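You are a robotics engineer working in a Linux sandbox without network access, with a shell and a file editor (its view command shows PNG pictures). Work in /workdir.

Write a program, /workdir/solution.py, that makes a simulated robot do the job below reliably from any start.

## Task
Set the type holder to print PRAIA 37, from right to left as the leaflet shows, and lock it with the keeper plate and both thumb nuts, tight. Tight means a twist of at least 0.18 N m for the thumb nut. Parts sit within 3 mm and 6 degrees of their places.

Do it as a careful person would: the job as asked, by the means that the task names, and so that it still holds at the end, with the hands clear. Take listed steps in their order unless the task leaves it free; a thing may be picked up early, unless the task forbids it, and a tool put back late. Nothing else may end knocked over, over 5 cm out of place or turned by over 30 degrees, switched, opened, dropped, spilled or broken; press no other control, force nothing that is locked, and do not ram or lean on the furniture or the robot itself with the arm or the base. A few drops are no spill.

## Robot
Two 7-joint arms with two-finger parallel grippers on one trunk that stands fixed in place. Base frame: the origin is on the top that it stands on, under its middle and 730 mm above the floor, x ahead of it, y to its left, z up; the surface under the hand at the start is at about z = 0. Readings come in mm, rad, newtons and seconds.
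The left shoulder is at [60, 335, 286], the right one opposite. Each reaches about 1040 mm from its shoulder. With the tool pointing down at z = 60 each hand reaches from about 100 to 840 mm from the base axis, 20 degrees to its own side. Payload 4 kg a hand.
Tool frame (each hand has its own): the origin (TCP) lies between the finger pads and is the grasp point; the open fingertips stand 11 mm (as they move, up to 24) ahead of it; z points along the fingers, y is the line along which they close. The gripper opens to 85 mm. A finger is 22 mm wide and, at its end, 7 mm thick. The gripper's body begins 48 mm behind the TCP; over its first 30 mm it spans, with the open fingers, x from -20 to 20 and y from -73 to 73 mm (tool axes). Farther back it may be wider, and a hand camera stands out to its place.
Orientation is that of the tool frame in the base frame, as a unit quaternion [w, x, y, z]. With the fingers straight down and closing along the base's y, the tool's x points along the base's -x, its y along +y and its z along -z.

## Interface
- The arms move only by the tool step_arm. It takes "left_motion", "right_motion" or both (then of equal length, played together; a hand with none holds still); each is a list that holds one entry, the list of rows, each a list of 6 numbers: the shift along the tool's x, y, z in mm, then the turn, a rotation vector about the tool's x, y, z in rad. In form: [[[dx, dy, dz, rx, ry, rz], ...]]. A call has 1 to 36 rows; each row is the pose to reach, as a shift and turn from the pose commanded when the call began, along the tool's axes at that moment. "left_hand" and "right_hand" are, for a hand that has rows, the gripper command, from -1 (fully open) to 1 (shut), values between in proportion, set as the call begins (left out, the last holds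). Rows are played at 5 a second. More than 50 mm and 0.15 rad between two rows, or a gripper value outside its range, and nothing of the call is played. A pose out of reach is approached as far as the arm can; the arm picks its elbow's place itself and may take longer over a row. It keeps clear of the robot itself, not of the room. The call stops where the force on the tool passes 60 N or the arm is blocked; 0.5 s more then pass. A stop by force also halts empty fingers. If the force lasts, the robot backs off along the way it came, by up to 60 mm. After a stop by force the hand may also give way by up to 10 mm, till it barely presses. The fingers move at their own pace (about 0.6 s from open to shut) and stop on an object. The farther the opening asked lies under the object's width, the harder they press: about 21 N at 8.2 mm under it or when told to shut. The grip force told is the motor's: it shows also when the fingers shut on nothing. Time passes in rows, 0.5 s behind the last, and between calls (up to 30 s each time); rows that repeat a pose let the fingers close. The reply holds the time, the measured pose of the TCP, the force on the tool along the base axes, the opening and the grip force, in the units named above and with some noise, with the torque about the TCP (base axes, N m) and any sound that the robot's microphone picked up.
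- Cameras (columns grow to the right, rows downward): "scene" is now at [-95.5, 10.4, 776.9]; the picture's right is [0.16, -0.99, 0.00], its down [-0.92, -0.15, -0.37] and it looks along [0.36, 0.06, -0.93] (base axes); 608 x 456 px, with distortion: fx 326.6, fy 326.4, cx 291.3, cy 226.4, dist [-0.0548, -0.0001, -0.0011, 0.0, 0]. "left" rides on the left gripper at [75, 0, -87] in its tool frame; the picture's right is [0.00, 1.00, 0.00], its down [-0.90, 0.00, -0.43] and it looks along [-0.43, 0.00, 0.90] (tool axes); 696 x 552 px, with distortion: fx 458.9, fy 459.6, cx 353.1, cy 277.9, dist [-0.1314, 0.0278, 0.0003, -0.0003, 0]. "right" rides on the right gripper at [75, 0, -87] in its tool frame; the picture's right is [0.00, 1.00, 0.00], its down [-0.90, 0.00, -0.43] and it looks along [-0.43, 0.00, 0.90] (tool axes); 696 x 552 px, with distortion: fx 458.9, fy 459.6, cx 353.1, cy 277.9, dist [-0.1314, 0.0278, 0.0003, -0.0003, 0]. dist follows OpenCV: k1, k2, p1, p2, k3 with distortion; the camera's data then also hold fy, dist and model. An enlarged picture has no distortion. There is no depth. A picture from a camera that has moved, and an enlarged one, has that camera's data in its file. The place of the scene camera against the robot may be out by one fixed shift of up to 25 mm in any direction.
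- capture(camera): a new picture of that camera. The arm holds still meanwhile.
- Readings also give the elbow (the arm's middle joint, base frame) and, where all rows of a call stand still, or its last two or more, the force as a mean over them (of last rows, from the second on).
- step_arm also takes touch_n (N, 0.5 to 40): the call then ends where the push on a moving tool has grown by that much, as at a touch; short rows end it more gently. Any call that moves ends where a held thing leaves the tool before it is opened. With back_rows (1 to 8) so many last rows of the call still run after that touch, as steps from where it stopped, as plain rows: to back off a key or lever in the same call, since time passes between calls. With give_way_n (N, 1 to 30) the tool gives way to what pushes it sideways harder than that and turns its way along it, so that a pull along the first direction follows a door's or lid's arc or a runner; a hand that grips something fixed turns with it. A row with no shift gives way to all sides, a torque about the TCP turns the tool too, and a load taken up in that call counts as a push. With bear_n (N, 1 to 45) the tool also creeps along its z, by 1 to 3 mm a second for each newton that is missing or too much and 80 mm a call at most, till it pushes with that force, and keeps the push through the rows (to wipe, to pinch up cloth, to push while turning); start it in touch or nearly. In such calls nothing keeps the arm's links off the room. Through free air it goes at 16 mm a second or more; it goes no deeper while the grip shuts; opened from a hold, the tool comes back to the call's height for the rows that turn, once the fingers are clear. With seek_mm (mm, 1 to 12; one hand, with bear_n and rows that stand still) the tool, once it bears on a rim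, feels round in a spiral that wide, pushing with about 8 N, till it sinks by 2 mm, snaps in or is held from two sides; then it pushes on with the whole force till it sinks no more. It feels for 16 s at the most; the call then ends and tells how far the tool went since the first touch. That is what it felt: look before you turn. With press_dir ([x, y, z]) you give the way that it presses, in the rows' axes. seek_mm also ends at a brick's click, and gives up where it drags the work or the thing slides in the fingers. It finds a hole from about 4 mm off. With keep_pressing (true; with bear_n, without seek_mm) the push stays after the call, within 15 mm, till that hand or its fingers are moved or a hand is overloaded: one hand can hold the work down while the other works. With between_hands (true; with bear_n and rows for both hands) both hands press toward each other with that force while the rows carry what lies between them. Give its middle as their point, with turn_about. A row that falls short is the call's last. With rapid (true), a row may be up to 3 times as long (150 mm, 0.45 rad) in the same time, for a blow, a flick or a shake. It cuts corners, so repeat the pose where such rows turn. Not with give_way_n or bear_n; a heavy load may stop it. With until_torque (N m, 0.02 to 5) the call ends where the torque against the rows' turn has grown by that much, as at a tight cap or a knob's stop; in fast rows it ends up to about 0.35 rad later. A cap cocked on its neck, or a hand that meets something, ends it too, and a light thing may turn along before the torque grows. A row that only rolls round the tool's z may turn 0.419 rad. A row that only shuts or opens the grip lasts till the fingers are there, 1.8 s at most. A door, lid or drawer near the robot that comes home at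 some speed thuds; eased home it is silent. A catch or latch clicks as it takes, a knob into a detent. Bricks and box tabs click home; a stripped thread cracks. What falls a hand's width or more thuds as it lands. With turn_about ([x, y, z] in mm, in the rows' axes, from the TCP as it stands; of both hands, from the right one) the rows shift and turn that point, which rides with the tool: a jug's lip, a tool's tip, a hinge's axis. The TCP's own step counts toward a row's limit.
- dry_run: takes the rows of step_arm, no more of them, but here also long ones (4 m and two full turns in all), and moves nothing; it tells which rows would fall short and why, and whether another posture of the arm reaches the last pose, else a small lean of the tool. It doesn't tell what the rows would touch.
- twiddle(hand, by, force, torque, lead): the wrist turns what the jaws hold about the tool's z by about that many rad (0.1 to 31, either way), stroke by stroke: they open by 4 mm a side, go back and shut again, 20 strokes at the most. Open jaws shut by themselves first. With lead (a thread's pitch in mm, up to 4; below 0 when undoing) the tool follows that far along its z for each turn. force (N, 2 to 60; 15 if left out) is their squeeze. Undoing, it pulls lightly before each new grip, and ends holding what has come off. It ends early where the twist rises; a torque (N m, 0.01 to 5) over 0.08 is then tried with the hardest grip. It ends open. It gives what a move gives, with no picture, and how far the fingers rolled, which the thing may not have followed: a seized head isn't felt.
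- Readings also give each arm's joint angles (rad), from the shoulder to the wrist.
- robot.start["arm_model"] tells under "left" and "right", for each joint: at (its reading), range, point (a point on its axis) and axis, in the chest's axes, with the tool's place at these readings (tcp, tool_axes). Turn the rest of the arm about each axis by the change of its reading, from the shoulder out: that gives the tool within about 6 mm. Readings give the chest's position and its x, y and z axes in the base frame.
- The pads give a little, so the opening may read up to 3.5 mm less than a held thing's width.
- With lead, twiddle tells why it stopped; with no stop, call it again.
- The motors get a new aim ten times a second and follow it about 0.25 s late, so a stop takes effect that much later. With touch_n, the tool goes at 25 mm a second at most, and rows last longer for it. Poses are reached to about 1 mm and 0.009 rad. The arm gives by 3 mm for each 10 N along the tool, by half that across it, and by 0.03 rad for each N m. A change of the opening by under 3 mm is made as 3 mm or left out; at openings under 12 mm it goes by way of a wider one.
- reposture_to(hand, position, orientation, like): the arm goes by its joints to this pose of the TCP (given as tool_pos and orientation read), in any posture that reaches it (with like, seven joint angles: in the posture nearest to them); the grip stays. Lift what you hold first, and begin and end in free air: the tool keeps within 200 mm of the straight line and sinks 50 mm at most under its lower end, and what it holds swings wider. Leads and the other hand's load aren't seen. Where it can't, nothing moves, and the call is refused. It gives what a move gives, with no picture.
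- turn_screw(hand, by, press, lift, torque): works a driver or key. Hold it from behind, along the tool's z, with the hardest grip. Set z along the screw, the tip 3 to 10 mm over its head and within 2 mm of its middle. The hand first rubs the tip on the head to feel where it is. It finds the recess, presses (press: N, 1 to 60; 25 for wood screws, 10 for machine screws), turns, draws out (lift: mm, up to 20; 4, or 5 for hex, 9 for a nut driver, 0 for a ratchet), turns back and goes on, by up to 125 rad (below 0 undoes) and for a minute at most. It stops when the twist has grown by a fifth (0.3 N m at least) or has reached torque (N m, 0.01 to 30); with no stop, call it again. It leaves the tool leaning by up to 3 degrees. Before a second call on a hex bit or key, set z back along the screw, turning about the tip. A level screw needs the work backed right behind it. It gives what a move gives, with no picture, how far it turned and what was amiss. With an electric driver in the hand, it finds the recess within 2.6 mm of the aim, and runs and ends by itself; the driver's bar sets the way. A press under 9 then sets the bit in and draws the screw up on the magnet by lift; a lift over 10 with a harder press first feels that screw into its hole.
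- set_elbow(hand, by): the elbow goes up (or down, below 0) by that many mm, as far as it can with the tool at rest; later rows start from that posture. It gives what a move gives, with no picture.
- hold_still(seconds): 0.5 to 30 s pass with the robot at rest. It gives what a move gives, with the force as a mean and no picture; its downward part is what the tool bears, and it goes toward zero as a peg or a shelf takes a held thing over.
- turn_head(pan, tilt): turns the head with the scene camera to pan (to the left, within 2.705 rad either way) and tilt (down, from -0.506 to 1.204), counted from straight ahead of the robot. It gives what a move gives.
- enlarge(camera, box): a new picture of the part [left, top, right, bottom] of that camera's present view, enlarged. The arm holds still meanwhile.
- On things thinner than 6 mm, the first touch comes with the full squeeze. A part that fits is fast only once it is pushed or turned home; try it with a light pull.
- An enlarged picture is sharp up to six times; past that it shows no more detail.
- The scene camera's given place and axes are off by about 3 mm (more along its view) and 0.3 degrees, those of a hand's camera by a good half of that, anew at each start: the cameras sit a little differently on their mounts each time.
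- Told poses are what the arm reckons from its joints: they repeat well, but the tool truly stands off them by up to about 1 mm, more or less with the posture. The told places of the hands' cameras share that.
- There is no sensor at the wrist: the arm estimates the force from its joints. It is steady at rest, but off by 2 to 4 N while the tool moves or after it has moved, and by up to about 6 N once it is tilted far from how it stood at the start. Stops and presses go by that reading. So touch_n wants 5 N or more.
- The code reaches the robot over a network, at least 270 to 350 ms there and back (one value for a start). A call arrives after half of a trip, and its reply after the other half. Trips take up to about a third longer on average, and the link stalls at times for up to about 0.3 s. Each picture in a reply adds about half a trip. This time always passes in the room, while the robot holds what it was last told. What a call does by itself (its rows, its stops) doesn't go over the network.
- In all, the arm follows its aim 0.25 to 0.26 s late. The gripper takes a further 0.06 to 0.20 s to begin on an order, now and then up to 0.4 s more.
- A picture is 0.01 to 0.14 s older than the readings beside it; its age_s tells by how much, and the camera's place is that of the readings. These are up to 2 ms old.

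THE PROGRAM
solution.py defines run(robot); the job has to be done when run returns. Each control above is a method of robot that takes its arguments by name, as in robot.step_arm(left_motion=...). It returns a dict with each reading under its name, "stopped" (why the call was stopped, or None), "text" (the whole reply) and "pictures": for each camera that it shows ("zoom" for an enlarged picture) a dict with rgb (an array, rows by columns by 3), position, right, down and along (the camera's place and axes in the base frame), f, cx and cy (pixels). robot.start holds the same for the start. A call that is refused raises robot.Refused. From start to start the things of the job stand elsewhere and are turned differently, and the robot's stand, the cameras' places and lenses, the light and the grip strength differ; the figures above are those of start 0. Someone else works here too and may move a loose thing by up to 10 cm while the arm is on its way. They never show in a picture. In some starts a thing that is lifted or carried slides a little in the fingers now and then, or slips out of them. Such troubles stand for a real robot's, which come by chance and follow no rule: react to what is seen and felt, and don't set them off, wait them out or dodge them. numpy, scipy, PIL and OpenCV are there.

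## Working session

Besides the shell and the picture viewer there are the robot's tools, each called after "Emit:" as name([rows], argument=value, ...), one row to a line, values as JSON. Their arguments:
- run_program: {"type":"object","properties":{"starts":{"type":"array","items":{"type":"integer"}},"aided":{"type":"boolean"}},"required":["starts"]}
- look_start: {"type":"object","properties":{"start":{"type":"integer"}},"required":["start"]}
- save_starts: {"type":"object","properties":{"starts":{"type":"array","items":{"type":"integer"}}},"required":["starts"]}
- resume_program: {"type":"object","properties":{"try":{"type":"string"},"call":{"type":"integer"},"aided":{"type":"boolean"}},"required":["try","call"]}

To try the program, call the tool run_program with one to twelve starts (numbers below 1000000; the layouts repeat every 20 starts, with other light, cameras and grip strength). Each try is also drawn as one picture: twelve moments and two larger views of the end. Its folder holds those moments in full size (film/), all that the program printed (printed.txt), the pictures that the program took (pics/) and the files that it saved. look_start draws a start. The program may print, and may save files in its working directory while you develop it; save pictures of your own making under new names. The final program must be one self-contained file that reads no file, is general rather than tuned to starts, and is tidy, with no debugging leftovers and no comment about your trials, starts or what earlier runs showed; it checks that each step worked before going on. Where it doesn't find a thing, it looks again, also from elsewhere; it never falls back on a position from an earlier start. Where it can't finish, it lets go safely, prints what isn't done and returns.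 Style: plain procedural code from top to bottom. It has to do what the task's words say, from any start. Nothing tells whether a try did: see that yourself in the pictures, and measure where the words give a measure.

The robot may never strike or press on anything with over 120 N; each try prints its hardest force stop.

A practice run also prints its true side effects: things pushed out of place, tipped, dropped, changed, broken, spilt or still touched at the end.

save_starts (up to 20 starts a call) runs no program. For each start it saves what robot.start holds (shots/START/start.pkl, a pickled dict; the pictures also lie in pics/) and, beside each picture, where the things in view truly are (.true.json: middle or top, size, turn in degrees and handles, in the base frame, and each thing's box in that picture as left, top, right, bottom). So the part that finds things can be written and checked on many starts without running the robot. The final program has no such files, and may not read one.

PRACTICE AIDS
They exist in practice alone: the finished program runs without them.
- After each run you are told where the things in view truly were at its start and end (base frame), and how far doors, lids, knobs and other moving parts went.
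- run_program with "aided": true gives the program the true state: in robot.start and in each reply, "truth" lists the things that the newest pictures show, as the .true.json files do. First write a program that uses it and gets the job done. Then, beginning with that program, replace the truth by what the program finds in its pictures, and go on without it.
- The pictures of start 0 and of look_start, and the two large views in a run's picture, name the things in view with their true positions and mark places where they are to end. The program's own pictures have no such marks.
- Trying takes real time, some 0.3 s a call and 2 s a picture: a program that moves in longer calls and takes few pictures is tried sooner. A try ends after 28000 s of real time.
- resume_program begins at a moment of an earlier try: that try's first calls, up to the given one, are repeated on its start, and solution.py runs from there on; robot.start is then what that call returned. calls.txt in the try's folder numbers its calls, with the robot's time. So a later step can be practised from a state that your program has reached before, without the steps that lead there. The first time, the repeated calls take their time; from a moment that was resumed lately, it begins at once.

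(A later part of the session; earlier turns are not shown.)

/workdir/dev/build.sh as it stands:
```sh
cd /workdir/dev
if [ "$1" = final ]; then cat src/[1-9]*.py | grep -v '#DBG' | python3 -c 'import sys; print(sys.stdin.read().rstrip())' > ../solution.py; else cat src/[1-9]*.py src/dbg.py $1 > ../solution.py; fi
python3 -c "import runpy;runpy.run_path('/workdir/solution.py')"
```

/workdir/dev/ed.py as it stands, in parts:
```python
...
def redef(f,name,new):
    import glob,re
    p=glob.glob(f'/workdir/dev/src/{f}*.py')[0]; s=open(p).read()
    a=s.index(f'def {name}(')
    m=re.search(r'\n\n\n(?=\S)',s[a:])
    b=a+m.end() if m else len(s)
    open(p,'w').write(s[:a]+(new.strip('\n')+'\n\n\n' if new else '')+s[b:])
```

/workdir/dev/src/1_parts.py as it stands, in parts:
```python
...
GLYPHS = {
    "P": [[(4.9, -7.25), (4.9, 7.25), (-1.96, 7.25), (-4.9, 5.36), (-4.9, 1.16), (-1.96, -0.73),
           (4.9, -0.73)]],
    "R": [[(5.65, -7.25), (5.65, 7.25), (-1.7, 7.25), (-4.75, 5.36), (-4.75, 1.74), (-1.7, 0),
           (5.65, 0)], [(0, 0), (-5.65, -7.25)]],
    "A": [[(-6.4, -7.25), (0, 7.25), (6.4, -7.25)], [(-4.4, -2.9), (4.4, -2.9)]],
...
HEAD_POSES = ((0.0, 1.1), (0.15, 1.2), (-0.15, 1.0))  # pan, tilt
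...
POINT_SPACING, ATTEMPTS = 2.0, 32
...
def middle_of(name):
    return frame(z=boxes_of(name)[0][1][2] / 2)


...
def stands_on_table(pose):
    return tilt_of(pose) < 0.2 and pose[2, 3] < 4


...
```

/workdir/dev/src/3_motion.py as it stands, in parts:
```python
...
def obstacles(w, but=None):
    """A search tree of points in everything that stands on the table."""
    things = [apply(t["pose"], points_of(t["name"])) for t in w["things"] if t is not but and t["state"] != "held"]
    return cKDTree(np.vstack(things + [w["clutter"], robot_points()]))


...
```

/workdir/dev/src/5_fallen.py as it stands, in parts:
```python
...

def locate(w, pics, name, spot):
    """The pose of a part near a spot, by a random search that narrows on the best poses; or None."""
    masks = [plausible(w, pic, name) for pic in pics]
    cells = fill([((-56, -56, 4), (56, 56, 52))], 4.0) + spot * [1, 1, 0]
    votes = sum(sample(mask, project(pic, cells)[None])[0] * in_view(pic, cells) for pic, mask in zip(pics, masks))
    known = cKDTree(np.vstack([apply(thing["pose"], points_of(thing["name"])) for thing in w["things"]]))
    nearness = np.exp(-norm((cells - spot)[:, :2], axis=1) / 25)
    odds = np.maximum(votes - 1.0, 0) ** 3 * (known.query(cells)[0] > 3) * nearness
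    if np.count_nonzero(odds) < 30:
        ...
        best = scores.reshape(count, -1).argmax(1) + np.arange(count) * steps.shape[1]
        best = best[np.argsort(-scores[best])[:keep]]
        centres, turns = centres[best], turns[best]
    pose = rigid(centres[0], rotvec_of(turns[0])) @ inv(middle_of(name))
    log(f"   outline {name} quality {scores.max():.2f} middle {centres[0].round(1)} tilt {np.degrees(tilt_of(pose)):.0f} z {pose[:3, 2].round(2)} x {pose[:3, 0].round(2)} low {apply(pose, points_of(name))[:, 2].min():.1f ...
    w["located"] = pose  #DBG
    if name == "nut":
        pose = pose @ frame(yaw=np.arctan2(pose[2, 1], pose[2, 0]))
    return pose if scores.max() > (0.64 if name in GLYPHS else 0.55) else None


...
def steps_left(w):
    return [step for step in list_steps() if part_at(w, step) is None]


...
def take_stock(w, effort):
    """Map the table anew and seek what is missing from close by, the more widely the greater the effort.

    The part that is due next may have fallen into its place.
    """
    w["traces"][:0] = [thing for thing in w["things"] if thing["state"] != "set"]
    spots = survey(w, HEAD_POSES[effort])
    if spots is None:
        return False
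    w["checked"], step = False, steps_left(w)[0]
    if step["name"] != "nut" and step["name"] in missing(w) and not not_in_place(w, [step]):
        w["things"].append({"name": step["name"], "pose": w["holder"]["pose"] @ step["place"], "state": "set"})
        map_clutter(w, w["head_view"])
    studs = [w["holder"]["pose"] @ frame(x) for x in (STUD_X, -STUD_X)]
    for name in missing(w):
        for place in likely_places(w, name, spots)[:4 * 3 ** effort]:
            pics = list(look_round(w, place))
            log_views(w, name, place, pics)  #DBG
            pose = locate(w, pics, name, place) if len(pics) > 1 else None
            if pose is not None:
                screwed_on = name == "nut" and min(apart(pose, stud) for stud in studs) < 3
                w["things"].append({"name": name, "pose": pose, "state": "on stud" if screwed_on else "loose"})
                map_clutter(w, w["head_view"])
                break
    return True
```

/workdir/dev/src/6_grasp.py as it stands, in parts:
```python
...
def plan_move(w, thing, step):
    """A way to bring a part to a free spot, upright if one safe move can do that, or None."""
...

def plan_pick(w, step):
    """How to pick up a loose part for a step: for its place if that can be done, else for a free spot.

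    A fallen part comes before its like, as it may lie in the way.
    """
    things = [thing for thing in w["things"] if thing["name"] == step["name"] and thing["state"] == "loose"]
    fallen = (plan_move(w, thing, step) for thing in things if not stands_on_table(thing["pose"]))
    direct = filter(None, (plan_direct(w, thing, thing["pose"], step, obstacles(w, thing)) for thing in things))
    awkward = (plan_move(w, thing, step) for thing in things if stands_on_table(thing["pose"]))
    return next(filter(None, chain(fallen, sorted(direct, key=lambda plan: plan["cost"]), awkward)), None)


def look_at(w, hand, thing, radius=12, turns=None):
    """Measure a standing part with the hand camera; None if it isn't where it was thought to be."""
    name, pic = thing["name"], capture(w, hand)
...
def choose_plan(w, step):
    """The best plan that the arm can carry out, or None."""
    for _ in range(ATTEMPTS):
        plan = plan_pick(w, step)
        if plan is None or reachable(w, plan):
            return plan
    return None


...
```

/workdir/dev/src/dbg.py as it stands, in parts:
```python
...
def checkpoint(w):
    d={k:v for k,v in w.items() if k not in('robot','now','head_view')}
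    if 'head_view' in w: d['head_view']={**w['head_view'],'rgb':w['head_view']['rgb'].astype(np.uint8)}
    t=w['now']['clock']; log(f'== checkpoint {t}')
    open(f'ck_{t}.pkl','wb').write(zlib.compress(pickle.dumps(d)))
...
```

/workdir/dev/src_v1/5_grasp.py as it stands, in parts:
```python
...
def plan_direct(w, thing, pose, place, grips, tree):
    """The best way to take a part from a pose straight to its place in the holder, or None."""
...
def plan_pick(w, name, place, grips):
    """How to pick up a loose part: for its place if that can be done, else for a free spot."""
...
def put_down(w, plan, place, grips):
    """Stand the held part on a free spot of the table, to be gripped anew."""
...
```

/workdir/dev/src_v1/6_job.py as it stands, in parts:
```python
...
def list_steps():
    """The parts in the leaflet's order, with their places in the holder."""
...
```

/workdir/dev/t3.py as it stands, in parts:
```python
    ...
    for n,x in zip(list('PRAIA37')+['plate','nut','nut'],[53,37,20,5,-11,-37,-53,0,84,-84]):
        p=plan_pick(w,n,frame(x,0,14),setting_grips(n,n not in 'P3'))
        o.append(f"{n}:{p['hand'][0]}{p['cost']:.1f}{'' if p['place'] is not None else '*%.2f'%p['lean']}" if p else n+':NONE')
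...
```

```bash
cd /workdir; cat dev/src/dbg.py dev/x8.py dev/rx.sh dev/resume.sh dev/e8.sh dev/ev.sh dev/lg.sh; ls runs | tail -30
```

```text
def show(T):
    r=np.degrees(rotvec_of(inv(frame(yaw=yaw_of(T)))@T))
    return f"[{T[0,3]:.2f} {T[1,3]:.2f} {T[2,3]:.2f} | {r[0]:.1f} {r[1]:.1f} {np.degrees(yaw_of(T)):.2f}]"
import pickle,base64,zlib
LOG=[]
def log(*a):
    s=' '.join(map(str,a)); LOG.append(s)
    if __name__=='__main__' or 'loadraw' in globals(): print(s)
    else: open('log.txt','a').write(s+'\n')
RESUME=None
def checkpoint(w):
    d={k:v for k,v in w.items() if k not in('robot','now','head_view')}
    if 'head_view' in w: d['head_view']={**w['head_view'],'rgb':w['head_view']['rgb'].astype(np.uint8)}
    t=w['now']['clock']; log(f'== checkpoint {t}')
    open(f'ck_{t}.pkl','wb').write(zlib.compress(pickle.dumps(d)))
def restore(w):
    if RESUME is None: return w
    d=pickle.loads(zlib.decompress(base64.b64decode(RESUME)))
    if 'head_view' in d: d['head_view']['rgb']=d['head_view']['rgb'].astype(np.float32)
    return {**w,**d}
def summary(w):
    print('set',sum(t['state']=='set' for t in w['things'])-1,'picks',sum(l.startswith('pick') for l in LOG),'lost',LOG.count('LOST'),'touch',sum('changed by as much' in l for l in LOG))
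def log_move(w,hand,rows,options,reply):
    err=(tool_pose(w,hand)-rows[-1])[:3,3]
    st=reply['stopped']
    log(f"      > t{reply['clock']} {hand[0]} n{len(rows)} {[round(v,2) for v in options.values()]} at {reply[hand+'_tool_pos']} err {err.round(1).tolist()} F {reply[hand+'_wrist_force']} o {reply[hand+'_opening']} g {reply[hand+'_gripper_force']} j7 {reply[hand+'_joint angles'][6]} e {reply[hand+'_elbow'][2]:.0f}", ('STOP '+st.split('): ')[-1][:60]) if st else '', ('SHORT '+' '.join(l for l in reply['text'].split('\n') if 'reach' in l)[50:200]) if not st and norm(err)>15 else '')
def log_map(w,pic):
    im=np.zeros((900,1500,3),np.uint8)
    P=np.vstack([w['clutter']]+[apply(t['pose'],points_of(t['name'])) for t in w['things']])
    for p in w['table']: cv2.circle(im,(int(750-p[1]),int(800-p[0])),1,(0,90,0),-1)
    for p in P[np.argsort(P[:,2])]: cv2.circle(im,(int(750-p[1]),int(800-p[0])),3,(255-min(255,int(p[2]*2)),120,min(255,int(p[2]*1.5))),-1)
    for t in w['things']: cv2.putText(im,t['name'],(int(765-t['pose'][1,3]),int(800-t['pose'][0,3])),0,0.7,(255,255,255),2)
    cv2.imwrite(f"map_{int(w['now']['clock'])}.png",im)

def sabotage(w,plan): pass
def log_views(w,name,spot,pics):
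    d=(name,spot,w['things'],[{**p,'rgb':p['rgb'].round().astype(np.uint8)} for p in pics])
    open(f"views_{int(w['now']['clock'])}.pkl",'wb').write(zlib.compress(pickle.dumps(d)))

def tr(w,name):
    r=w['robot'].capture(camera='scene'); H=inv(w['holder']['pose'])
    key={'nut':'thumb nut','plate':'keeper plate','3':'three','7':'seven'}.get(name,f'letter {name.lower()} ')
    return [(apply(H,t['centre']).round(0).tolist(),round(np.degrees(wrap(np.radians(t['yaw'])-yaw_of(w['holder']['pose'])))),t['tilt']) for t in (r['truth']['things'] if isinstance(r['truth'],dict) else r['truth']) if key in t['name']]
_play,_set_part,_stock=play,set_part,take_stock
def play(w,hand,poses,opening=None,**options):
    plan=w.get('armed')
    if plan and plan['thing']['state']=='held' and opening is None:
        for k,pose in enumerate(poses):
            p=(inv(w['holder']['pose'])@pose@plan['thing']['in_hand'])[:3,3]
            if abs(p[0])<125 and abs(p[1])<55 and w['rng'].random()<(0.05 if 'touch_n' in options else 0.17):
                w['armed']=None; w['want']=False; w['told']=False
                if k: _play(w,hand,poses[:k],None,**options)
                _play(w,hand,poses[k:k+2],plan['width']+6,**options); _play(w,hand,[w['aim'][hand]]*2,0)
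                log('DROPPED',plan['thing']['name'],p.round(0)); return False
    return _play(w,hand,poses,opening,**options)
def set_part(w,plan,step):
    w['armed']=plan if w['want'] else None
    ok=_set_part(w,plan,step); w['armed']=None
    return ok
def take_stock(w,hp):
    for h in SIDES: park(w,h)
    if not w['told']: log('TRUTH',tr(w,steps_left(w)[0]['name'])); w['told']=True
    return _stock(w,hp)
def tighten(w,plan,seat,height): return True
def run(robot):
    w = restore({"robot": robot, "now": dict(robot.start),'checked':False})
    global HEAD_POSES; HEAD_POSES=HEAD_POSES[:1]
    w['rng']=np.random.default_rng(SEED); out=[]; w['told']=True
    for n,k in enumerate(STEPS):
        step=list_steps()[k]; w['want']=False
        while len(steps_left(w))>10-k and install(w,steps_left(w)[0]): pass
        w['want']=True
        for _ in range(5):
            if len(steps_left(w))<10-k or not install(w,steps_left(w)[0]): break
        ok=len(steps_left(w))==9-k; out.append((step['name'],not w['want'],ok)); log('RESULT',out[-1])
        if not ok: break
        if STEPS[n+1:n+2]==[k]:
            th=part_at(w,step); th['state']='loose'; w['failures'].clear()
            if step['name']=='nut': th['pose']=w['holder']['pose']@frame(z=6)@step['place']
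            plan=choose_plan(w,step); log('undo')
            if plan['hand'] not in w['calibrated']: calibrate(w,plan['hand'])
            carry_out(w,plan,step)
    print(' '.join(f"{a}{'' if b else '(none)'}:{'ok' if c else 'FAIL'}" for a,b,c in out))
    for hand in SIDES: park(w, hand)
# rx.sh RUN CLOCK XFILE 'python line'
cd /workdir; bash dev/resume.sh $1 $2; cat dev/$3 >> solution.py; echo "$4" >> solution.py
# usage: resume.sh RUN CLOCK
cd /workdir; bash dev/build.sh
python3 - "$@" <<'P'
import sys,base64
r,t=sys.argv[1:3]
open('solution.py','a').write('\nRESUME=%r\n'%base64.b64encode(open(f'runs/{r}/ck_{t}.pkl','rb').read()))
P
grep " $2 s" runs/$1/calls.txt
d=${1:-$(ls /workdir/runs | tail -1)}; echo $d; bash /workdir/dev/e7.sh $d 110 | grep -v "^CHECK not seen: \[\]\|^LOST\|flaw 0.00 direct True" | awk '/^undo/{skip=1;next} skip&&/^pick/{skip=0;next} {print}' | uniq | sed 's/ z \[.*//; s/direct False//' | head -${2:-70}
# ev.sh RUN : notable events of every start of a run
for d in /workdir/runs/$1_start*; do echo "== $(basename $d) min elbow $(grep -oE ' e [0-9]+' $d/log.txt | sort -k2 -n | head -1)"; grep -E "^pick|STOP|LOST|outline|SHORT|REFUSED|set_elbow" $d/log.txt | grep -v "twist at the wrist" | sed -E 's/ +> //; s/ F \[[^]]*\]//; s/ g [0-9.]+ j7 [-0-9.]+//; s/polar.*//; s/the force on the tool changed by as much.*/TOUCH/; s/the held thing left.*/LEFT/; s/, /,/g; s/^ +//' | grep -v "^pick .* flaw 0.00 direct True" | grep -v "\[7\].*TOUCH" | cut -c1-${2:-150}; done
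# lg.sh RUN_START from to : compact log
sed -n "$2,$3p" /workdir/runs/$1/log.txt | grep -v "   spot\|checkpoint" | sed -E 's/^ +//; s/the force on the tool changed by as much as was asked; the c/TOUCH/; s/, /,/g; s/from guess/fg/' | cut -c1-${4:-170}
029_start215
029_start216
029_start217
029_start218
029_start219
030_start220
030_start221
030_start222
030_start223
030_start224
030_start225
030_start226
030_start227
030_start228
030_start229
031_start227
031_start230
031_start231
031_start232
031_start233
031_start234
031_start235
031_start236
031_start237
031_start238
031_start239
032_start237
033_start237
034_start237
035_start237
```

```bash
cd /workdir; cat dev/e7.sh; bash dev/lg.sh 035_start237 1 110 170
```

```text
grep -E "^(DROPPED|TRUTH|RESULT|pick|undo|LOST|CHECK)|STOP|outline" /workdir/runs/$1/log.txt | grep -v "twist at the wrist\|\[7\].*changed by as" | sed -E 's/ +> //; s/ F \[[^]]*\]//; s/ g [0-9.]+ j7 [-0-9.]+//; s/polar.*//; s/the force on the tool changed by as much.*/TOUCH/; s/the held thing left.*/LEFT/; s/, /,/g; s/^ +//; s/keeper plate//' | cut -c1-${2:-130}
measure holder: holder score 0.73 share 0.94 [379.65 120.31 -0.13 | -0.1 -0.0 -87.70] fg [0.12 0.04 -0.13 | -0.1 -0.0 -0.11]
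VERIFY [0.12 0.04 -0.13 | -0.1 -0.0 -0.11]
measure plate: plate score 0.93 share 1.00 [256.72 118.61 0.33 | 0.0 0.0 -86.32] fg [-23.28 118.61 0.33 | 0.0 0.0 -86.32]
dry run: right hand would fall short: row 25 (row 25: joint 6,7 at its end (1 is at the shoulder); short by 23.0 mm and 0.035 rad; another posture of the arm reaches the 
dry run: right hand would fall short: row 21,22,23,24 (row 21: joint 6,7 at its end (1 is at the shoulder); short by 2.0 mm and 0.227 rad; another posture of the arm reac
dry run: right hand would fall short: row 21,22,23,24 (row 21: joint 6,7 at its end (1 is at the shoulder); short by 2.0 mm and 0.227 rad; another posture of the arm reac
> t930.6 r n19 [-1.0] at [368.2,-504.4,250.7] err [-1.8,1.9,-0.3] F [1.3,0.7,-2.5] o 85.0 g 0.2 j7 1.55 e 678  
> t935.2 r n18 [-1.0] at [366.8,119.6,120.2] err [-3.0,1.3,-4.8] F [1.6,0.4,-1.5] o 85.0 g 0.0 j7 1.778 e 524  
measure holder: holder score 0.67 share 0.90 [379.40 119.67 0.08 | -0.0 -0.0 -87.40] fg [0.74 -0.23 0.08 | -0.0 -0.0 0.20]
measure P: P score 0.83 share 0.72 [381.97 66.42 14.19 | -0.1 0.0 -87.40] fg [0.17 0.15 0.09 | -0.1 0.0 0.01]
measure R: R score 0.87 share 0.88 [381.38 82.13 13.94 | -0.1 -0.0 -86.61] fg [0.20 0.27 -0.15 | -0.1 0.0 0.79]
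measure A: A score 0.45 share 0.18 [385.63 98.96 14.13 | -0.0 -0.0 -89.42] fg [0.83 5.28 0.05 | 0.0 -0.0 -2.02]
measure I: I score 0.41 share 0.28 [379.56 115.15 14.10 | -0.0 -0.0 -87.00] fg [-0.62 -0.05 0.02 | -0.0 -0.0 0.40]
measure A: A score 0.33 share 0.22 [378.64 129.60 14.05 | -0.0 -0.0 -87.00] fg [-0.10 -0.32 -0.02 | 0.0 0.0 0.40]
measure 3: 3 score 0.77 share 0.83 [377.82 157.10 14.12 | -0.1 0.0 -87.25] fg [-0.10 0.12 0.06 | -0.1 0.0 0.16]
measure 7: 7 score 0.81 share 0.86 [377.07 172.93 14.33 | -0.0 -0.0 -87.44] fg [-0.95 0.08 0.28 | -0.0 -0.0 -0.03]
VERIFY [0.17 0.15 0.09 | -0.1 0.0 0.01]
VERIFY [0.20 0.27 -0.15 | -0.1 0.0 0.79]
VERIFY [-0.10 0.12 0.06 | -0.1 0.0 0.16]
VERIFY [-0.95 0.08 0.28 | -0.0 -0.0 -0.03]
CHECK not seen: ['A','I','A']
> t942.3 r n16 [-1.0] at [378.9,130.3,122.6] err [-1.9,-0.1,-2.4] F [0.4,0.7,-1.3] o 85.0 g 0.1 j7 0.138 e 565  
measure holder: holder score 0.75 share 0.70 [379.54 119.27 -0.01 | -0.1 -0.0 -87.46] fg [1.16 -0.11 -0.01 | -0.1 -0.0 0.13]
measure A: A score 0.37 share 0.26 [381.32 97.15 14.00 | -0.1 -0.0 -91.11] fg [2.03 0.78 -0.01 | -0.0 -0.0 -3.64]
measure I: I score 0.18 share 0.43 [379.47 116.07 13.90 | -0.2 -0.0 -86.89] fg [-1.95 -0.22 -0.09 | -0.1 -0.0 0.58]
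measure A: A score 0.27 share 0.34 [379.58 128.53 14.17 | -0.1 -0.0 -86.81] fg [0.60 0.44 0.19 | -0.1 0.0 0.65]
CHECK not seen: ['A','I','A']
> t948.5 r n16 [-1.0] at [387.4,116.8,124.1] err [-1.2,0.7,-0.9] F [-0.3,0.9,-1.9] o 85.0 g 0.1 j7 -1.47 e 594  
measure holder: holder score 0.72 share 0.88 [379.32 119.20 -0.02 | -0.1 -0.1 -87.43] fg [1.21 -0.33 -0.02 | -0.1 -0.1 0.17]
measure A: A score 0.45 share 0.12 [380.40 98.95 13.98 | -0.1 -0.1 -87.09] fg [0.15 0.16 -0.02 | -0.0 -0.0 0.34]
measure I: I score 0.25 share 0.54 [379.72 114.46 14.07 | -0.1 -0.1 -87.67] fg [-0.38 0.16 0.08 | 0.0 0.0 -0.25]
measure A: A score 0.39 share 0.15 [379.04 129.43 14.00 | -0.1 -0.1 -87.19] fg [-0.36 0.16 0.03 | 0.0 -0.0 0.24]
CHECK not seen: ['A','I','A']
> t957.1 r n26 [] at [84.5,-698.9,260.2] err [-1.7,0.2,0.2] F [1.5,1.1,-1.1] o 85.0 g 0.0 j7 0.613 e 698  
reposture_to t959.5 elbows [54.0,415.0,698.1] [56.1,-414.1,698.0] 
measure holder: holder score 0.73 share 0.87 [379.64 120.29 -0.12 | -0.1 -0.0 -87.70] fg [0.13 0.02 -0.12 | -0.1 -0.0 -0.11]
VERIFY [0.13 0.02 -0.12 | -0.1 -0.0 -0.11]
measure plate: plate score 0.93 share 1.00 [256.76 118.64 0.25 | 0.0 0.0 -86.31] fg [-23.24 118.64 0.25 | 0.0 0.0 -86.31]
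> t976.4 l n31 [-1.0] at [370.6,119.2,124.7] err [0.9,0.4,-0.3] F [-0.3,2.2,-1.3] o 85.0 g 0.1 j7 1.688 e 626  
measure holder: holder score 0.68 share 0.82 [379.72 120.41 0.13 | -0.0 0.1 -87.50] fg [0.02 0.12 0.13 | -0.0 0.1 0.09]
measure A: A score 0.46 share 0.11 [384.66 100.64 14.12 | 0.0 0.1 -88.70] fg [-0.20 4.07 0.01 | 0.0 -0.0 -1.20]
CHECK not seen: ['A']
> t982.0 l n16 [-1.0] at [385.6,111.7,125.5] err [1.3,0.1,0.5] F [0.1,2.3,-1.3] o 85.0 g 0.0 j7 0.19 e 658  
measure holder: holder score 0.76 share 0.75 [379.53 120.51 0.15 | 0.0 0.0 -87.58] fg [-0.09 -0.07 0.15 | 0.0 0.0 0.02]
measure A: A score 0.46 share 0.21 [379.80 100.58 14.07 | -0.0 0.0 -87.81] fg [-0.24 -0.56 -0.07 | -0.0 0.0 -0.23]
CHECK not seen: ['A']
> t987.8 l n16 [-1.0] at [386.4,128.3,124.4] err [-0.0,0.6,-0.6] F [0.1,2.3,-0.7] o 85.0 g 0.0 j7 -1.358 e 669  
measure holder: holder score 0.75 share 0.88 [379.74 119.99 0.12 | -0.0 0.1 -87.54] fg [0.44 0.11 0.12 | -0.0 0.1 0.05]
measure A: A score 0.35 share 0.26 [379.23 99.68 14.00 | -0.0 0.1 -87.57] fg [0.10 -1.39 -0.09 | -0.0 -0.0 -0.03]
CHECK not seen: ['A']
> t996.3 l n30 [-1.0] at [370.9,99.7,125.3] err [0.4,0.6,0.3] F [-0.3,1.9,-0.3] o 85.0 g 0.1 j7 1.686 e 620  
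> t1001.1 l n16 [-1.0] at [384.5,91.4,125.4] err [-0.3,0.1,0.4] F [2.5,1.8,-1.2] o 85.0 g 0.0 j7 0.178 e 653  
> t1005.9 l n16 [-1.0] at [387.3,107.2,124.4] err [-0.3,-0.1,-0.6] F [-0.3,0.5,0.1] o 85.0 g 0.0 j7 -1.337 e 665  
outline A quality 0.72 middle [363.2 104.   37.6] tilt 32 z [-0.03  0.54  0.84] x [ 0.04 -0.84  0.54] low 21.9
> t1018.3 l n30 [-1.0] at [370.9,99.0,125.2] err [0.4,-0.1,0.2] F [0.1,1.4,-0.9] o 85.0 g 0.1 j7 1.684 e 621  
> t1023.0 l n16 [-1.0] at [384.5,90.7,125.4] err [-0.3,-0.6,0.4] F [-0.2,-0.9,-1.3] o 85.0 g 0.1 j7 0.185 e 654  
> t1027.7 l n16 [-1.0] at [387.8,107.0,124.7] err [0.2,-0.3,-0.3] F [1.9,-1.2,0.9] o 85.0 g 0.0 j7 -1.333 e 665  
outline A quality 0.60 middle [379.2 135.4  29.4] tilt 32 z [-0.06  0.53  0.84] x [ 0.03 -0.84  0.53] low 13.3
> t1038.9 l n21 [-1.0] at [325.4,-231.9,124.3] err [-0.1,0.1,-0.7] F [0.7,2.5,-0.9] o 85.0 g 0.0 j7 0.244 e 531  
> t1044.9 l n20 [-1.0] at [393.2,-202.8,125.2] err [-0.1,-0.0,0.2] F [-0.3,0.1,-1.3] o 85.0 g 0.1 j7 -1.351 e 541  
> t1048.8 l n10 [-1.0] at [332.8,-214.8,124.7] err [-0.3,0.2,-0.3] F [-1.1,1.8,-1.2] o 85.0 g 0.1 j7 -1.909 e 557  
outline A quality 0.44 middle [ 339.2 -236.5   13.5] tilt 178 z [ 0.01 -0.03 -1.  ] x [-0.98 -0.18 -0.  ] low 0.4
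> t1061.4 l n30 [] at [85.6,699.4,258.7] err [-0.6,0.3,-1.3] F [0.1,0.0,-0.3] o 85.0 g 0.1 j7 0.7 e 695  
reposture_to t1064.6 elbows [55.9,414.0,697.9] [56.1,-414.1,698.0] 
> t1072.4 r n32 [-1.0] at [448.1,-357.1,125.6] err [0.9,-0.6,0.6] F [2.0,-0.2,-1.3] o 85.0 g 0.0 j7 2.349 e 636  
> t1079.0 r n23 [-1.0] at [467.2,-313.3,124.6] err [0.5,-0.3,-0.4] F [1.0,0.9,-1.0] o 85.0 g 0.2 j7 0.199 e 657  
> t1083.2 r n12 [-1.0] at [463.6,-380.4,125.0] err [-0.4,-0.4,0.0] F [1.0,1.0,-2.0] o 85.0 g 0.0 j7 -0.457 e 661  
> t1089.9 r n22 [-1.0] at [132.5,10.0,124.3] err [0.2,0.4,-0.7] F [1.1,0.9,-1.5] o 85.0 g 0.0 j7 -0.014 e 659  
> t1093.4 r n10 [-1.0] at [142.7,7.5,124.4] err [1.1,0.0,-0.6] F [0.5,0.4,-1.4] o 85.0 g 0.2 j7 -0.778 e 672  
> t1096.7 r n9 [-1.0] at [145.1,-0.7,124.8] err [0.1,-0.2,-0.2] F [0.4,0.2,-1.9] o 85.0 g 0.1 j7 -1.497 e 679  
> t1103.9 r n27 [-1.0] at [370.5,113.4,125.4] err [0.5,0.2,0.4] F [0.9,1.1,-1.5] o 85.0 g 0.0 j7 1.78 e 527  
> t1108.6 r n16 [-1.0] at [380.9,125.4,125.4] err [-0.1,0.2,0.4] F [0.5,1.0,-1.5] o 85.0 g 0.0 j7 0.141 e 570  
> t1113.3 r n16 [-1.0] at [388.6,110.4,124.7] err [-0.2,-0.5,-0.3] F [1.4,1.7,-2.1] o 85.0 g 0.1 j7 -1.466 e 598  
outline I quality 0.58 middle [379.5 131.8  31.3] tilt 33 z [-0.04  0.55  0.84] x [-0.    0.84 -0.55] low 16.9
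> t1122.8 r n19 [-1.0] at [323.6,-212.3,125.0] err [0.7,0.2,0.0] F [0.9,1.3,-2.5] o 85.0 g 0.0 j7 0.902 e 674  
> t1127.2 r n12 [-1.0] at [332.9,-214.5,125.2] err [0.6,-0.2,0.2] F [0.8,1.6,-1.7] o 85.0 g 0.0 j7 0.108 e 682  
> t1133.2 r n22 [-1.0] at [331.9,-230.2,125.4] err [0.6,0.3,0.4] F [0.9,0.2,-0.8] o 85.0 g 0.0 j7 -1.686 e 686  
outline I quality 0.46 middle [ 326.  -228.8   12.7] tilt 95 z [ 0.96  0.25 -0.1 ] x [-0.25  0.97  0.  ] low 0.2
> t1146.8 r n36 [-1.0] at [447.5,-356.2,125.4] err [0.3,0.3,0.4] F [0.9,1.4,-0.6] o 85.0 g 0.0 j7 2.201 e 614  
> t1153.3 r n23 [-1.0] at [466.7,-313.4,125.6] err [-0.0,-0.4,0.6] F [0.1,1.0,-0.5] o 85.0 g 0.2 j7 0.12 e 653  
> t1157.6 r n12 [-1.0] at [463.6,-380.3,125.6] err [-0.4,-0.3,0.6] F [0.5,0.6,-1.1] o 85.0 g 0.0 j7 -0.562 e 660  
> t1164.3 r n22 [-1.0] at [132.1,9.6,124.5] err [-0.2,-0.0,-0.5] F [1.3,1.4,-0.7] o 85.0 g 0.0 j7 -0.108 e 650  
> t1167.8 r n10 [-1.0] at [141.9,8.4,124.4] err [0.3,0.9,-0.6] F [0.0,0.0,-1.8] o 85.0 g 0.0 j7 -0.867 e 668  
> t1171.0 r n9 [-1.0] at [145.2,-0.6,124.6] err [0.2,-0.1,-0.4] F [0.8,0.9,-2.1] o 85.0 g 0.0 j7 -1.574 e 678  
pick A right cost 1.41 width 20.0 flaw 1.07 direct False polar [1.05,594.68,61.52,0.07,-0.22,-0.02] to [0.65,298.08,40.72,0.99,0.29,0.19]
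> t1186.7 r n15 [0.32] at [362.4,118.3,116.3] err [0.1,-0.2,-0.2] F [0.1,0.6,-2.3] o 28.7 g 0.1 j7 0.213 e 535  
> t1188.7 r n4 [12,0.32] at [362.1,118.1,87.5] err [-0.2,-0.4,0.4] F [1.7,1.9,-2.4] o 28.7 g 0.0 j7 0.18 e 522  
> t1191.2 r n8 [8] at [362.7,119.0,62.8] err [0.4,0.5,1.3] F [0.8,0.9,1.0] o 28.7 g 0.1 j7 0.166 e 511  
> t1192.6 r n2 [1.0] at [363.8,119.1,63.4] err [1.3,0.4,1.2] F [1.8,2.4,1.9] o 19.9 g 35.7 j7 0.169 e 511  
> t1194.5 r n5 [] at [363.3,118.6,92.1] err [0.8,-0.1,-0.1] F [2.0,0.4,-3.0] o 19.9 g 34.9 j7 0.19 e 524  
put down at [240.00 -60.00 0.00 | 0.0 0.0 -57.39]
> t1197.0 r n6 [] at [347.3,56.2,117.4] err [0.0,0.0,-0.2] F [1.4,1.3,-3.2] o 19.9 g 35.8 j7 0.318 e 578  
> t1198.8 r n5 [] at [323.5,8.5,117.4] err [-0.4,-0.4,-0.2] F [-0.4,1.1,-3.2] o 19.9 g 35.7 j7 0.503 e 602  
> t1200.7 r n5 [] at [283.1,-31.9,117.7] err [-0.3,0.5,0.1] F [0.1,0.9,-2.4] o 19.9 g 35.5 j7 0.66 e 615  
> t1202.7 r n6 [] at [239.9,-60.6,72.2] err [-0.6,0.5,-0.4] F [0.1,-0.5,-2.2] o 19.9 g 35.7 j7 0.705 e 604  
> t1204.9 r n7 [8] at [239.9,-61.0,50.2] err [-0.6,0.1,-0.4] F [0.0,0.6,-3.4] o 19.9 g 35.8 j7 0.674 e 597  
> t1207.1 r n7 [7] at [240.5,-61.2,43.8] err [0.3,-0.2,2.7] F [-0.9,0.5,-1.5] o 19.9 g 36.1 j7 0.667 e 594 STOP TOUCH 
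> t1208.2 r n1 [] at [240.6,-61.1,44.7] err [0.4,-0.1,0.1] F [0.0,0.9,-2.3] o 19.9 g 35.7 j7 0.667 e 595  
```

```bash
cd /workdir; rm -rf dev/src_v3; cp -r dev/src dev/src_v3; python3 - <<'P'
import sys
sys.path.insert(0,'/workdir/dev'); from ed import *
redef('6_','plan_pick','''def plan_pick(w, step):
    """How to pick up a loose part for a step: for its place if that can be done, else for a free spot.

    Any fallen parts come first, from the top down, as they may lie in the way.
    """
    uses = {use["name"]: use for use in list_steps() + steps_left(w)[::-1]}
    loose = [thing for thing in w["things"] if thing["name"] in uses and thing["state"] == "loose"]
    loose.sort(key=lambda thing: -(thing["pose"] @ middle_of(thing["name"]))[2, 3])
    due = [thing for thing in loose if thing["name"] == step["name"] and stands_on_table(thing["pose"])]
    fallen = (plan_move(w, thing, uses[thing["name"]]) for thing in loose if not stands_on_table(thing["pose"]))
    direct = filter(None, (plan_direct(w, thing, thing["pose"], step, obstacles(w, thing)) for thing in due))
    awkward = (plan_move(w, thing, step) for thing in due)
    return next(filter(None, chain(fallen, sorted(direct, key=lambda plan: plan["cost"]), awkward)), None)
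''')
sub('5_','def locate(w, pics, name, spot):','def locate(w, pics, name, spot, effort):')
sub('5_','(0.64 if name in GLYPHS else 0.55)','(0.64 - 0.045 * effort if name in GLYPHS else 0.55)')
sub('5_','locate(w, pics, name, place)','locate(w, pics, name, place, effort)')
sub('7_','''    for _ in range(ATTEMPTS):
        checkpoint(w)  #DBG
        if not w["mapped"]:
            w["mapped"] = take_stock(w, max(fruitless - 1, 0))''','''    for attempt in range(ATTEMPTS):
        checkpoint(w)  #DBG
        if not w["mapped"]:
            w["mapped"] = take_stock(w, min(max(fruitless - 1, attempt // 6), len(HEAD_POSES) - 1))''')
P
grep -n "failures" dev/src/*.py; bash dev/e8.sh 035_start237 80 | cut -c1-110
```

```text
dev/src/6_grasp.py:56:    for other, failed, penalty in w["failures"]:
dev/src/6_grasp.py:183:            w["failures"].append((hand, waypoints[-1], penalty))
dev/src/6_grasp.py:227:    w["failures"].append((hand, plan["tool"], 5))
dev/src/7_job.py:195:    w["failures"].append((hand, plan["end"], 2))
dev/src/7_job.py:218:        w["failures"].append((plan["hand"], plan["end"], 0.5))
dev/src/7_job.py:269:         "things": [], "clutter": np.empty((0, 3)), "failures": [], "doubted": [], "traces": [],
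035_start237
CHECK not seen: ['A','I','A']
CHECK not seen: ['A']
outline A quality 0.72 middle [363.2 104.   37.6] tilt 32
outline A quality 0.60 middle [379.2 135.4  29.4] tilt 32
outline A quality 0.44 middle [ 339.2 -236.5   13.5] tilt 178
outline I quality 0.58 middle [379.5 131.8  31.3] tilt 33
outline I quality 0.46 middle [ 326.  -228.8   12.7] tilt 95
pick A right cost 1.41 width 20.0 flaw 1.07  
DROPPED A [ 56. -16.  75.]
TRUTH [([44.0,-25.0,31.0],-166,90),([-15.0,1.0,29.0],0,32)]
CHECK not seen: ['A']
outline A quality 0.73 middle [355.5  75.2  30.9] tilt 89
outline A quality 0.60 middle [379.3 118.8  26.6] tilt 33
outline A quality 0.67 middle [379.1 135.6  29.7] tilt 29
outline I quality 0.61 middle [379.3 116.3  27.9] tilt 31
outline I quality 0.52 middle [379.7 116.5  27.5] tilt 33
outline I quality 0.44 middle [ 326.  -228.5   12.4] tilt 98
pick A right cost 1.08 width 25.6 flaw 1.05  
CHECK not seen: ['A']
outline A quality 0.80 middle [238.4 -45.3   9.3] tilt 90
outline A quality 0.66 middle [379.3 135.5  29.6] tilt 31
outline I quality 0.56 middle [379.4 116.3  27.7] tilt 29
outline I quality 0.44 middle [ 314.4 -231.9   12.3] tilt 103
pick A right cost 2.17 width 20.0 flaw 0.91  
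pick A left cost 2.72 width 20.0 flaw 1.41  
t1823.6 l n7 [8] at [380.5,111.5,77.8] err [0.1,4.8,14.8] o 19.9 e 637 STOP TOUCH
t1860.3 l n8 [8] at [381.1,109.8,74.1] err [0.5,3.9,14.7] o 19.9 e 635 STOP TOUCH
t1895.7 l n8 [8] at [380.7,110.4,74.3] err [0.4,4.7,15.0] o 19.9 e 637 STOP TOUCH
t1931.0 l n8 [8] at [380.4,108.5,74.9] err [-0.1,3.1,14.9] o 19.9 e 638 STOP TOUCH
t1967.0 l n8 [8] at [380.7,109.3,73.8] err [0.2,3.7,15.1] o 19.9 e 640 STOP TOUCH
t2003.2 l n8 [8] at [380.1,109.9,74.7] err [-0.5,4.0,15.0] o 19.9 e 641 STOP TOUCH
t2039.6 l n8 [8] at [380.8,109.5,74.4] err [0.2,3.9,14.9] o 19.9 e 641 STOP TOUCH
t2075.1 l n8 [8] at [381.0,110.4,74.1] err [0.7,4.5,14.9] o 19.9 e 641 STOP TOUCH
t2111.1 l n8 [8] at [380.5,108.5,74.6] err [0.1,2.7,14.9] o 19.9 e 642 STOP TOUCH
t2147.4 l n7 [8] at [380.6,108.4,76.6] err [0.0,3.4,15.2] o 19.9 e 643 STOP TOUCH
t2182.4 l n8 [8] at [380.5,109.3,74.2] err [0.1,3.5,15.0] o 19.9 e 642 STOP TOUCH
t2218.3 l n8 [8] at [380.5,109.9,74.0] err [0.1,4.2,14.8] o 19.9 e 643 STOP TOUCH
t2254.4 l n8 [8] at [380.6,109.3,74.2] err [0.1,3.3,14.7] o 19.9 e 643 STOP TOUCH
t2289.7 l n8 [8] at [380.5,108.7,74.7] err [-0.1,3.5,14.9] o 19.9 e 643 STOP TOUCH
t2325.8 l n8 [8] at [380.5,109.5,74.5] err [0.1,3.5,14.9] o 19.9 e 643 STOP TOUCH
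t2361.8 l n8 [8] at [380.8,109.8,74.7] err [0.2,4.0,14.9] o 19.9 e 643 STOP TOUCH
t2430.3 l n8 [8] at [379.8,108.8,74.9] err [-0.9,3.8,14.8] o 19.9 e 643 STOP TOUCH
t2465.7 l n8 [8] at [380.3,109.6,74.7] err [0.1,3.7,14.6] o 19.9 e 643 STOP TOUCH
t2500.9 l n7 [8] at [380.4,110.1,77.5] err [-0.0,4.2,14.8] o 19.9 e 645 STOP TOUCH
t2537.0 l n8 [8] at [380.7,109.1,74.2] err [0.3,3.2,14.7] o 19.9 e 643 STOP TOUCH
t2572.6 l n7 [8] at [380.9,108.8,77.0] err [0.5,3.1,14.7] o 19.9 e 644 STOP TOUCH
pick A left cost 0.43 width 18.0 flaw 0.21  
pick A right cost 0.36 width 18.0 flaw 0.21  
t2682.7 r n8 [8] at [379.3,108.4,74.4] err [-0.7,4.4,14.9] o 19.9 e 548 STOP TOUCH
RESULT ('plate',True,False)
```

```bash
cd /workdir; python3 - <<'P'
import sys
sys.path.insert(0,'/workdir/dev'); from ed import *
sub('7_','''        w["failures"].append((plan["hand"], plan["end"], 0.5))
        put_down(w, plan)
''','''        w["failures"].append((plan["hand"], plan["end"], 0.5))
        put_down(w, plan)
        w["mapped"] = False
''')
P
sed -i '/global HEAD_POSES/d' dev/x8.py
ls runs/034_start237 runs/035_start237 | tr '\n' ' ' | cut -c1-1500; bash dev/resume.sh 034_start237 919.5
```

```text
runs/034_start237: calls.txt ck_354.6.pkl ck_359.5.pkl ck_394.1.pkl ck_446.6.pkl ck_451.1.pkl ck_483.6.pkl ck_591.4.pkl ck_603.7.pkl ck_662.0.pkl ck_666.9.pkl ck_699.9.pkl ck_809.2.pkl ck_817.2.pkl ck_873.7.pkl ck_878.1.pkl ck_910.2.pkl ck_919.5.pkl film.png log.txt map_406.png map_493.png map_710.png map_925.png printed.txt solution.py views_1009.pkl views_1028.pkl views_536.pkl views_753.pkl views_969.pkl views_989.pkl  runs/035_start237: calls.txt ck_1226.5.pkl ck_1234.6.pkl ck_1262.3.pkl ck_1500.5.pkl ck_1731.3.pkl ck_1785.0.pkl ck_1796.0.pkl ck_1838.8.pkl ck_1874.6.pkl ck_1909.8.pkl ck_1945.7.pkl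 ck_1981.6.pkl ck_2018.1.pkl ck_2054.0.pkl ck_2090.0.pkl ck_2126.1.pkl ck_2161.6.pkl ck_2196.8.pkl ck_2233.0.pkl ck_2268.7.pkl ck_2304.5.pkl ck_2340.7.pkl ck_2376.3.pkl ck_2409.1.pkl ck_2444.6.pkl ck_2480.3.pkl ck_2515.9.pkl ck_2551.4.pkl ck_2587.1.pkl ck_2614.2.pkl ck_2659.0.pkl ck_913.9.pkl ck_948.5.pkl film film.png log.txt map_1271.png map_1511.png map_915.png map_960.png pics printed.txt solution.py views_1005.pkl views_1027.pkl views_1048.pkl views_1083.pkl views_1096.pkl views_1113.pkl views_1133.pkl views_1157.pkl views_1171.pkl views_1316.pkl views_1338.pkl views_1360.pkl views_1382.pkl views_1404.pkl views_1425.pkl views_1460.pkl views_1556.pkl views_1578.pkl views_1600.pkl views_1622.pkl views_1638.pkl views_1674.pkl 
495 919.5 s turn_head
```

Emit:
resume_program(try="034_start237", call=495)

```text
start 237: the program ran to its end; ended at 2543 s after 607 calls; force stops 0; side effects: none; picture: runs/036_start237/film.png
truly, at the start (base frame, mm): type holder middle [425.0, 122.0, 23.0], turned -88.0 degrees; letter p slug middle [338.0, 362.0, 12.0], turned 20.0 degrees; letter r slug middle [130.0, 89.0, 12.0], turned 82.0 degrees; letter a slug middle [205.0, 245.0, 12.0], turned -146.0 degrees; letter i slug middle [448.0, -36.0, 12.0], turned -130.0 degrees; letter a slug middle [278.0, 243.0, 12.0], turned 158.0 degrees; figure three slug middle [189.0, 129.0, 12.0], turned -139.0 degrees; figure seven slug middle [198.0, 85.0, 12.0], turned -83.0 degrees; keeper plate middle [294.0, 112.0, 4.0], turned -87.0 degrees; thumb nut middle [363.0, -38.0, 8.0], turned -150.0 degrees; thumb nut middle [436.0, -117.0, 8.0], turned 100.0 degrees; foil die leaflet middle [634.0, 316.0, 133.0], turned -90.0 degrees; figure four slug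 middle [400.0, 265.0, 12.0], turned -90.0 degrees; heel tip middle [360.0, -318.0, 135.0], turned -90.0 degrees; heel lift middle [360.0, -318.0, 126.0], turned -90.0 degrees; heel trim middle [360.0, -318.0, 118.0], turned -90.0 degrees
truly, at the end (base frame, mm): type holder middle [425.0, 122.0, 23.0], turned -87.0 degrees; letter p slug middle [382.0, 67.0, 26.0], turned -87.0 degrees; letter r slug middle [381.0, 83.0, 26.0], turned -87.0 degrees; letter a slug middle [379.0, 132.0, 26.0], turned -88.0 degrees; letter i slug middle [380.0, 115.0, 26.0], turned -87.0 degrees; letter a slug middle [381.0, 100.0, 26.0], turned -87.0 degrees; figure three slug middle [378.0, 158.0, 26.0], turned -87.0 degrees; figure seven slug middle [378.0, 174.0, 26.0], turned -87.0 degrees; keeper plate middle [380.0, 120.0, 26.0], turned -87.0 degrees; thumb nut middle [376.0, 204.0, 38.0], turned -138.0 degrees; thumb nut middle [384.0, 36.0, 38.0], turned 109.0 degrees; scrap tray middle [320.0, -645.0, 15.0], turned -90.0 degrees; lasted sandal middle [360.0, -408.0, 74.0], turned -90.0 degrees
set 10 picks 13 lost 3 touch 4
```

```bash
cd /workdir; bash dev/e8.sh 036_start237 60 | cut -c1-100 | grep -v "quality 0.[34]"; bash dev/rx.sh 031_start237 181.1 x8.py 'SEED=3; STEPS=[2,2,3,3,3,4,4,4,5,6,6]'; ls runs/031_start237 | head -40 | tr '\n' ' '
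```

```text
036_start237
CHECK not seen: ['A','I','A']
CHECK not seen: ['A']
outline A quality 0.72 middle [363.4 104.   37.8] tilt 32
outline A quality 0.58 middle [379.2 135.4  29.8] tilt 33
outline I quality 0.62 middle [379.4 132.   31.1] tilt 32
pick A right cost 1.42 width 20.0 flaw 1.07  
t1257.6 l n13 [] at [282.5,-24.7,111.6] err [-98.5,-118.3,20.1] o 0.0 e 645 STOP LEFT
CHECK not seen: ['A']
outline A quality 0.88 middle [271.7 -95.1   8.8] tilt 90
outline A quality 0.66 middle [379.5 135.5  29.6] tilt 30
outline I quality 0.56 middle [379.5 116.2  27.8] tilt 32
pick A right cost 2.30 width 20.0 flaw 1.41  
pick A right cost 0.86 width 25.6 flaw 0.28  
CHECK not seen: ['A']
outline A quality 0.72 middle [252.8 -95.1   9.1] tilt 90
outline I quality 0.62 middle [435.9 321.5  13.3] tilt 3
pick A left cost 2.09 width 20.0 flaw 0.91  
t1952.6 l n5 [] at [368.9,113.6,80.2] err [-10.6,-7.2,2.0] o 0.0 e 639 STOP LEFT
pick plate left cost 2.08 width 10.45 flaw 1.55  
93 181.1 s step_arm
calls.txt ck_0.0.pkl ck_108.5.pkl ck_134.9.pkl ck_181.1.pkl ck_228.3.pkl ck_260.4.pkl ck_293.1.pkl ck_324.3.pkl ck_354.6.pkl ck_375.2.pkl ck_47.0.pkl ck_485.7.pkl ck_597.0.pkl ck_79.4.pkl ck_862.3.pkl film.png log.txt map_20.png map_386.png map_497.png map_608.png map_877.png printed.txt solution.py views_1009.pkl views_1029.pkl views_1049.pkl views_1069.pkl views_1090.pkl views_1110.pkl views_1126.pkl views_1143.pkl views_1163.pkl views_1191.pkl views_1213.pkl views_1233.pkl views_1259.pkl views_1274.pkl views_1287.pkl 
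```

```bash
cd /workdir; grep -E "^(pick|CHECK|LOST|put|==)|outline|spot " runs/036_start237/log.txt | sed -n '30,120p' | sed -E 's/^ +//; s/ z \[.*//; s/polar.*//' | cut -c1-100
```

```text
LOST
== checkpoint 1261.4
spot [272. -92.] L score 0.76 share 0.28 [276.57 -93.34 -0.07 | 0.0 -0.0 37.12]
spot [400. 266.] 4 score 0.96 share 0.92 [400.06 264.49 0.43 | 0.0 -0.1 -89.93]
spot [ 434. -116.] nut score 0.95 share 0.91 [434.79 -117.10 -0.49 | 0.0 0.1 -8.17]
spot [362. -38.] nut score 0.94 share 0.95 [362.68 -37.99 -0.42 | 0.0 0.1 -6.11]
spot [338. -94.] L score 0.94 share 0.79 [338.99 -95.00 0.15 | -0.0 0.0 -90.14]
CHECK not seen: ['A']
CHECK not seen: ['A']
CHECK not seen: ['A']
outline A quality 0.88 middle [271.7 -95.1   8.8] tilt 90
outline A quality 0.66 middle [379.5 135.5  29.6] tilt 30
outline I quality 0.56 middle [379.5 116.2  27.8] tilt 32
outline I quality 0.45 middle [ 311.3 -232.8   13.5] tilt 88
pick A right cost 2.30 width 20.0 flaw 1.41 direct False 
put down at [450.00 330.00 0.00 | 0.0 0.0 32.11]
== checkpoint 1521.2
pick A right cost 0.86 width 25.6 flaw 0.28 direct False 
put down at [240.00 -90.00 9.00 | 0.0 -90.0 155.71]
LOST
== checkpoint 1549.2
spot [400. 266.] 4 score 0.96 share 0.91 [400.08 264.51 0.40 | 0.0 -0.1 -89.96]
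spot [362. -36.] nut score 0.93 share 0.94 [362.40 -38.07 -0.26 | 0.0 0.1 -6.18]
spot [442. 328.] A score 0.95 share 0.78 [448.28 331.49 0.23 | 0.0 -0.0 -151.00]
spot [ 434. -116.] nut score 0.95 share 0.92 [434.60 -117.29 -0.41 | -0.0 0.1 -8.37]
spot [336. -94.] L score 0.93 share 0.79 [338.94 -95.10 -0.05 | -0.0 -0.0 -90.18]
spot [460. 338.] 4 score 0.77 share 0.39 [448.52 331.34 -0.03 | -0.0 0.0 -176.11]
CHECK not seen: ['A']
CHECK not seen: ['A']
CHECK not seen: ['A']
outline A quality 0.72 middle [252.8 -95.1   9.1] tilt 90
outline I quality 0.62 middle [435.9 321.5  13.3] tilt 3
outline I quality 0.45 middle [ 326.  -228.8   12.6] tilt 98
pick A left cost 2.09 width 20.0 flaw 0.91 direct False 
put down at [450.00 -210.00 0.00 | 0.0 0.0 125.29]
== checkpoint 1766.3
CHECK not seen: []
== checkpoint 1779.6
pick A left cost 1.84 width 20.0 flaw 0.00 direct True 
== checkpoint 1828.1
== checkpoint 1828.1
spot [ 450. -210.] A score 0.95 share 0.94 [448.31 -211.02 0.38 | -0.0 0.1 -56.26]
spot [400. 266.] 4 score 0.96 share 0.91 [400.10 264.53 0.37 | -0.0 -0.1 -89.99]
spot [436. 322.] I score 0.93 share 0.84 [436.07 321.01 -0.05 | -0.0 -0.0 -148.77]
spot [ 434. -116.] nut score 0.95 share 0.93 [434.65 -117.20 -0.44 | -0.0 0.1 -8.12]
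spot [362. -36.] nut score 0.94 share 0.93 [362.41 -38.07 -0.28 | 0.0 0.1 -6.05]
spot [336. -94.] L score 0.94 share 0.79 [338.94 -95.11 -0.04 | -0.0 -0.0 -90.26]
CHECK not seen: []
== checkpoint 1854.5
pick I left cost 1.47 width 20.0 flaw 0.00 direct True 
== checkpoint 1891.0
pick A left cost 0.99 width 20.0 flaw 0.00 direct True 
== checkpoint 1923.9
CHECK not seen: []
== checkpoint 1929.8
pick plate left cost 1.50 width 42.0 flaw 0.00 direct True 
LOST
== checkpoint 1956.9
spot [400. 266.] 4 score 0.96 share 0.93 [400.02 264.48 0.47 | -0.0 -0.1 -90.05]
spot [ 434. -116.] nut score 0.95 share 0.91 [434.75 -117.09 -0.45 | 0.0 0.1 -8.05]
spot [362. -36.] nut score 0.93 share 0.95 [362.71 -38.00 -0.47 | 0.0 0.1 -6.15]
spot [336. -94.] L score 0.93 share 0.83 [338.76 -94.84 0.20 | -0.1 -0.0 -90.04]
pick plate left cost 2.08 width 10.45 flaw 1.55 direct False 
put down at [270.00 90.00 0.00 | 0.0 0.0 -84.43]
== checkpoint 2001.2
CHECK not seen: []
== checkpoint 2017.8
pick plate right cost 1.07 width 42.0 flaw 0.00 direct True 
== checkpoint 2052.9
pick nut right cost 0.28 width 26.8 flaw 0.00 direct True 
== checkpoint 2283.2
pick nut left cost 0.53 width 26.8 flaw 0.00 direct True 
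```

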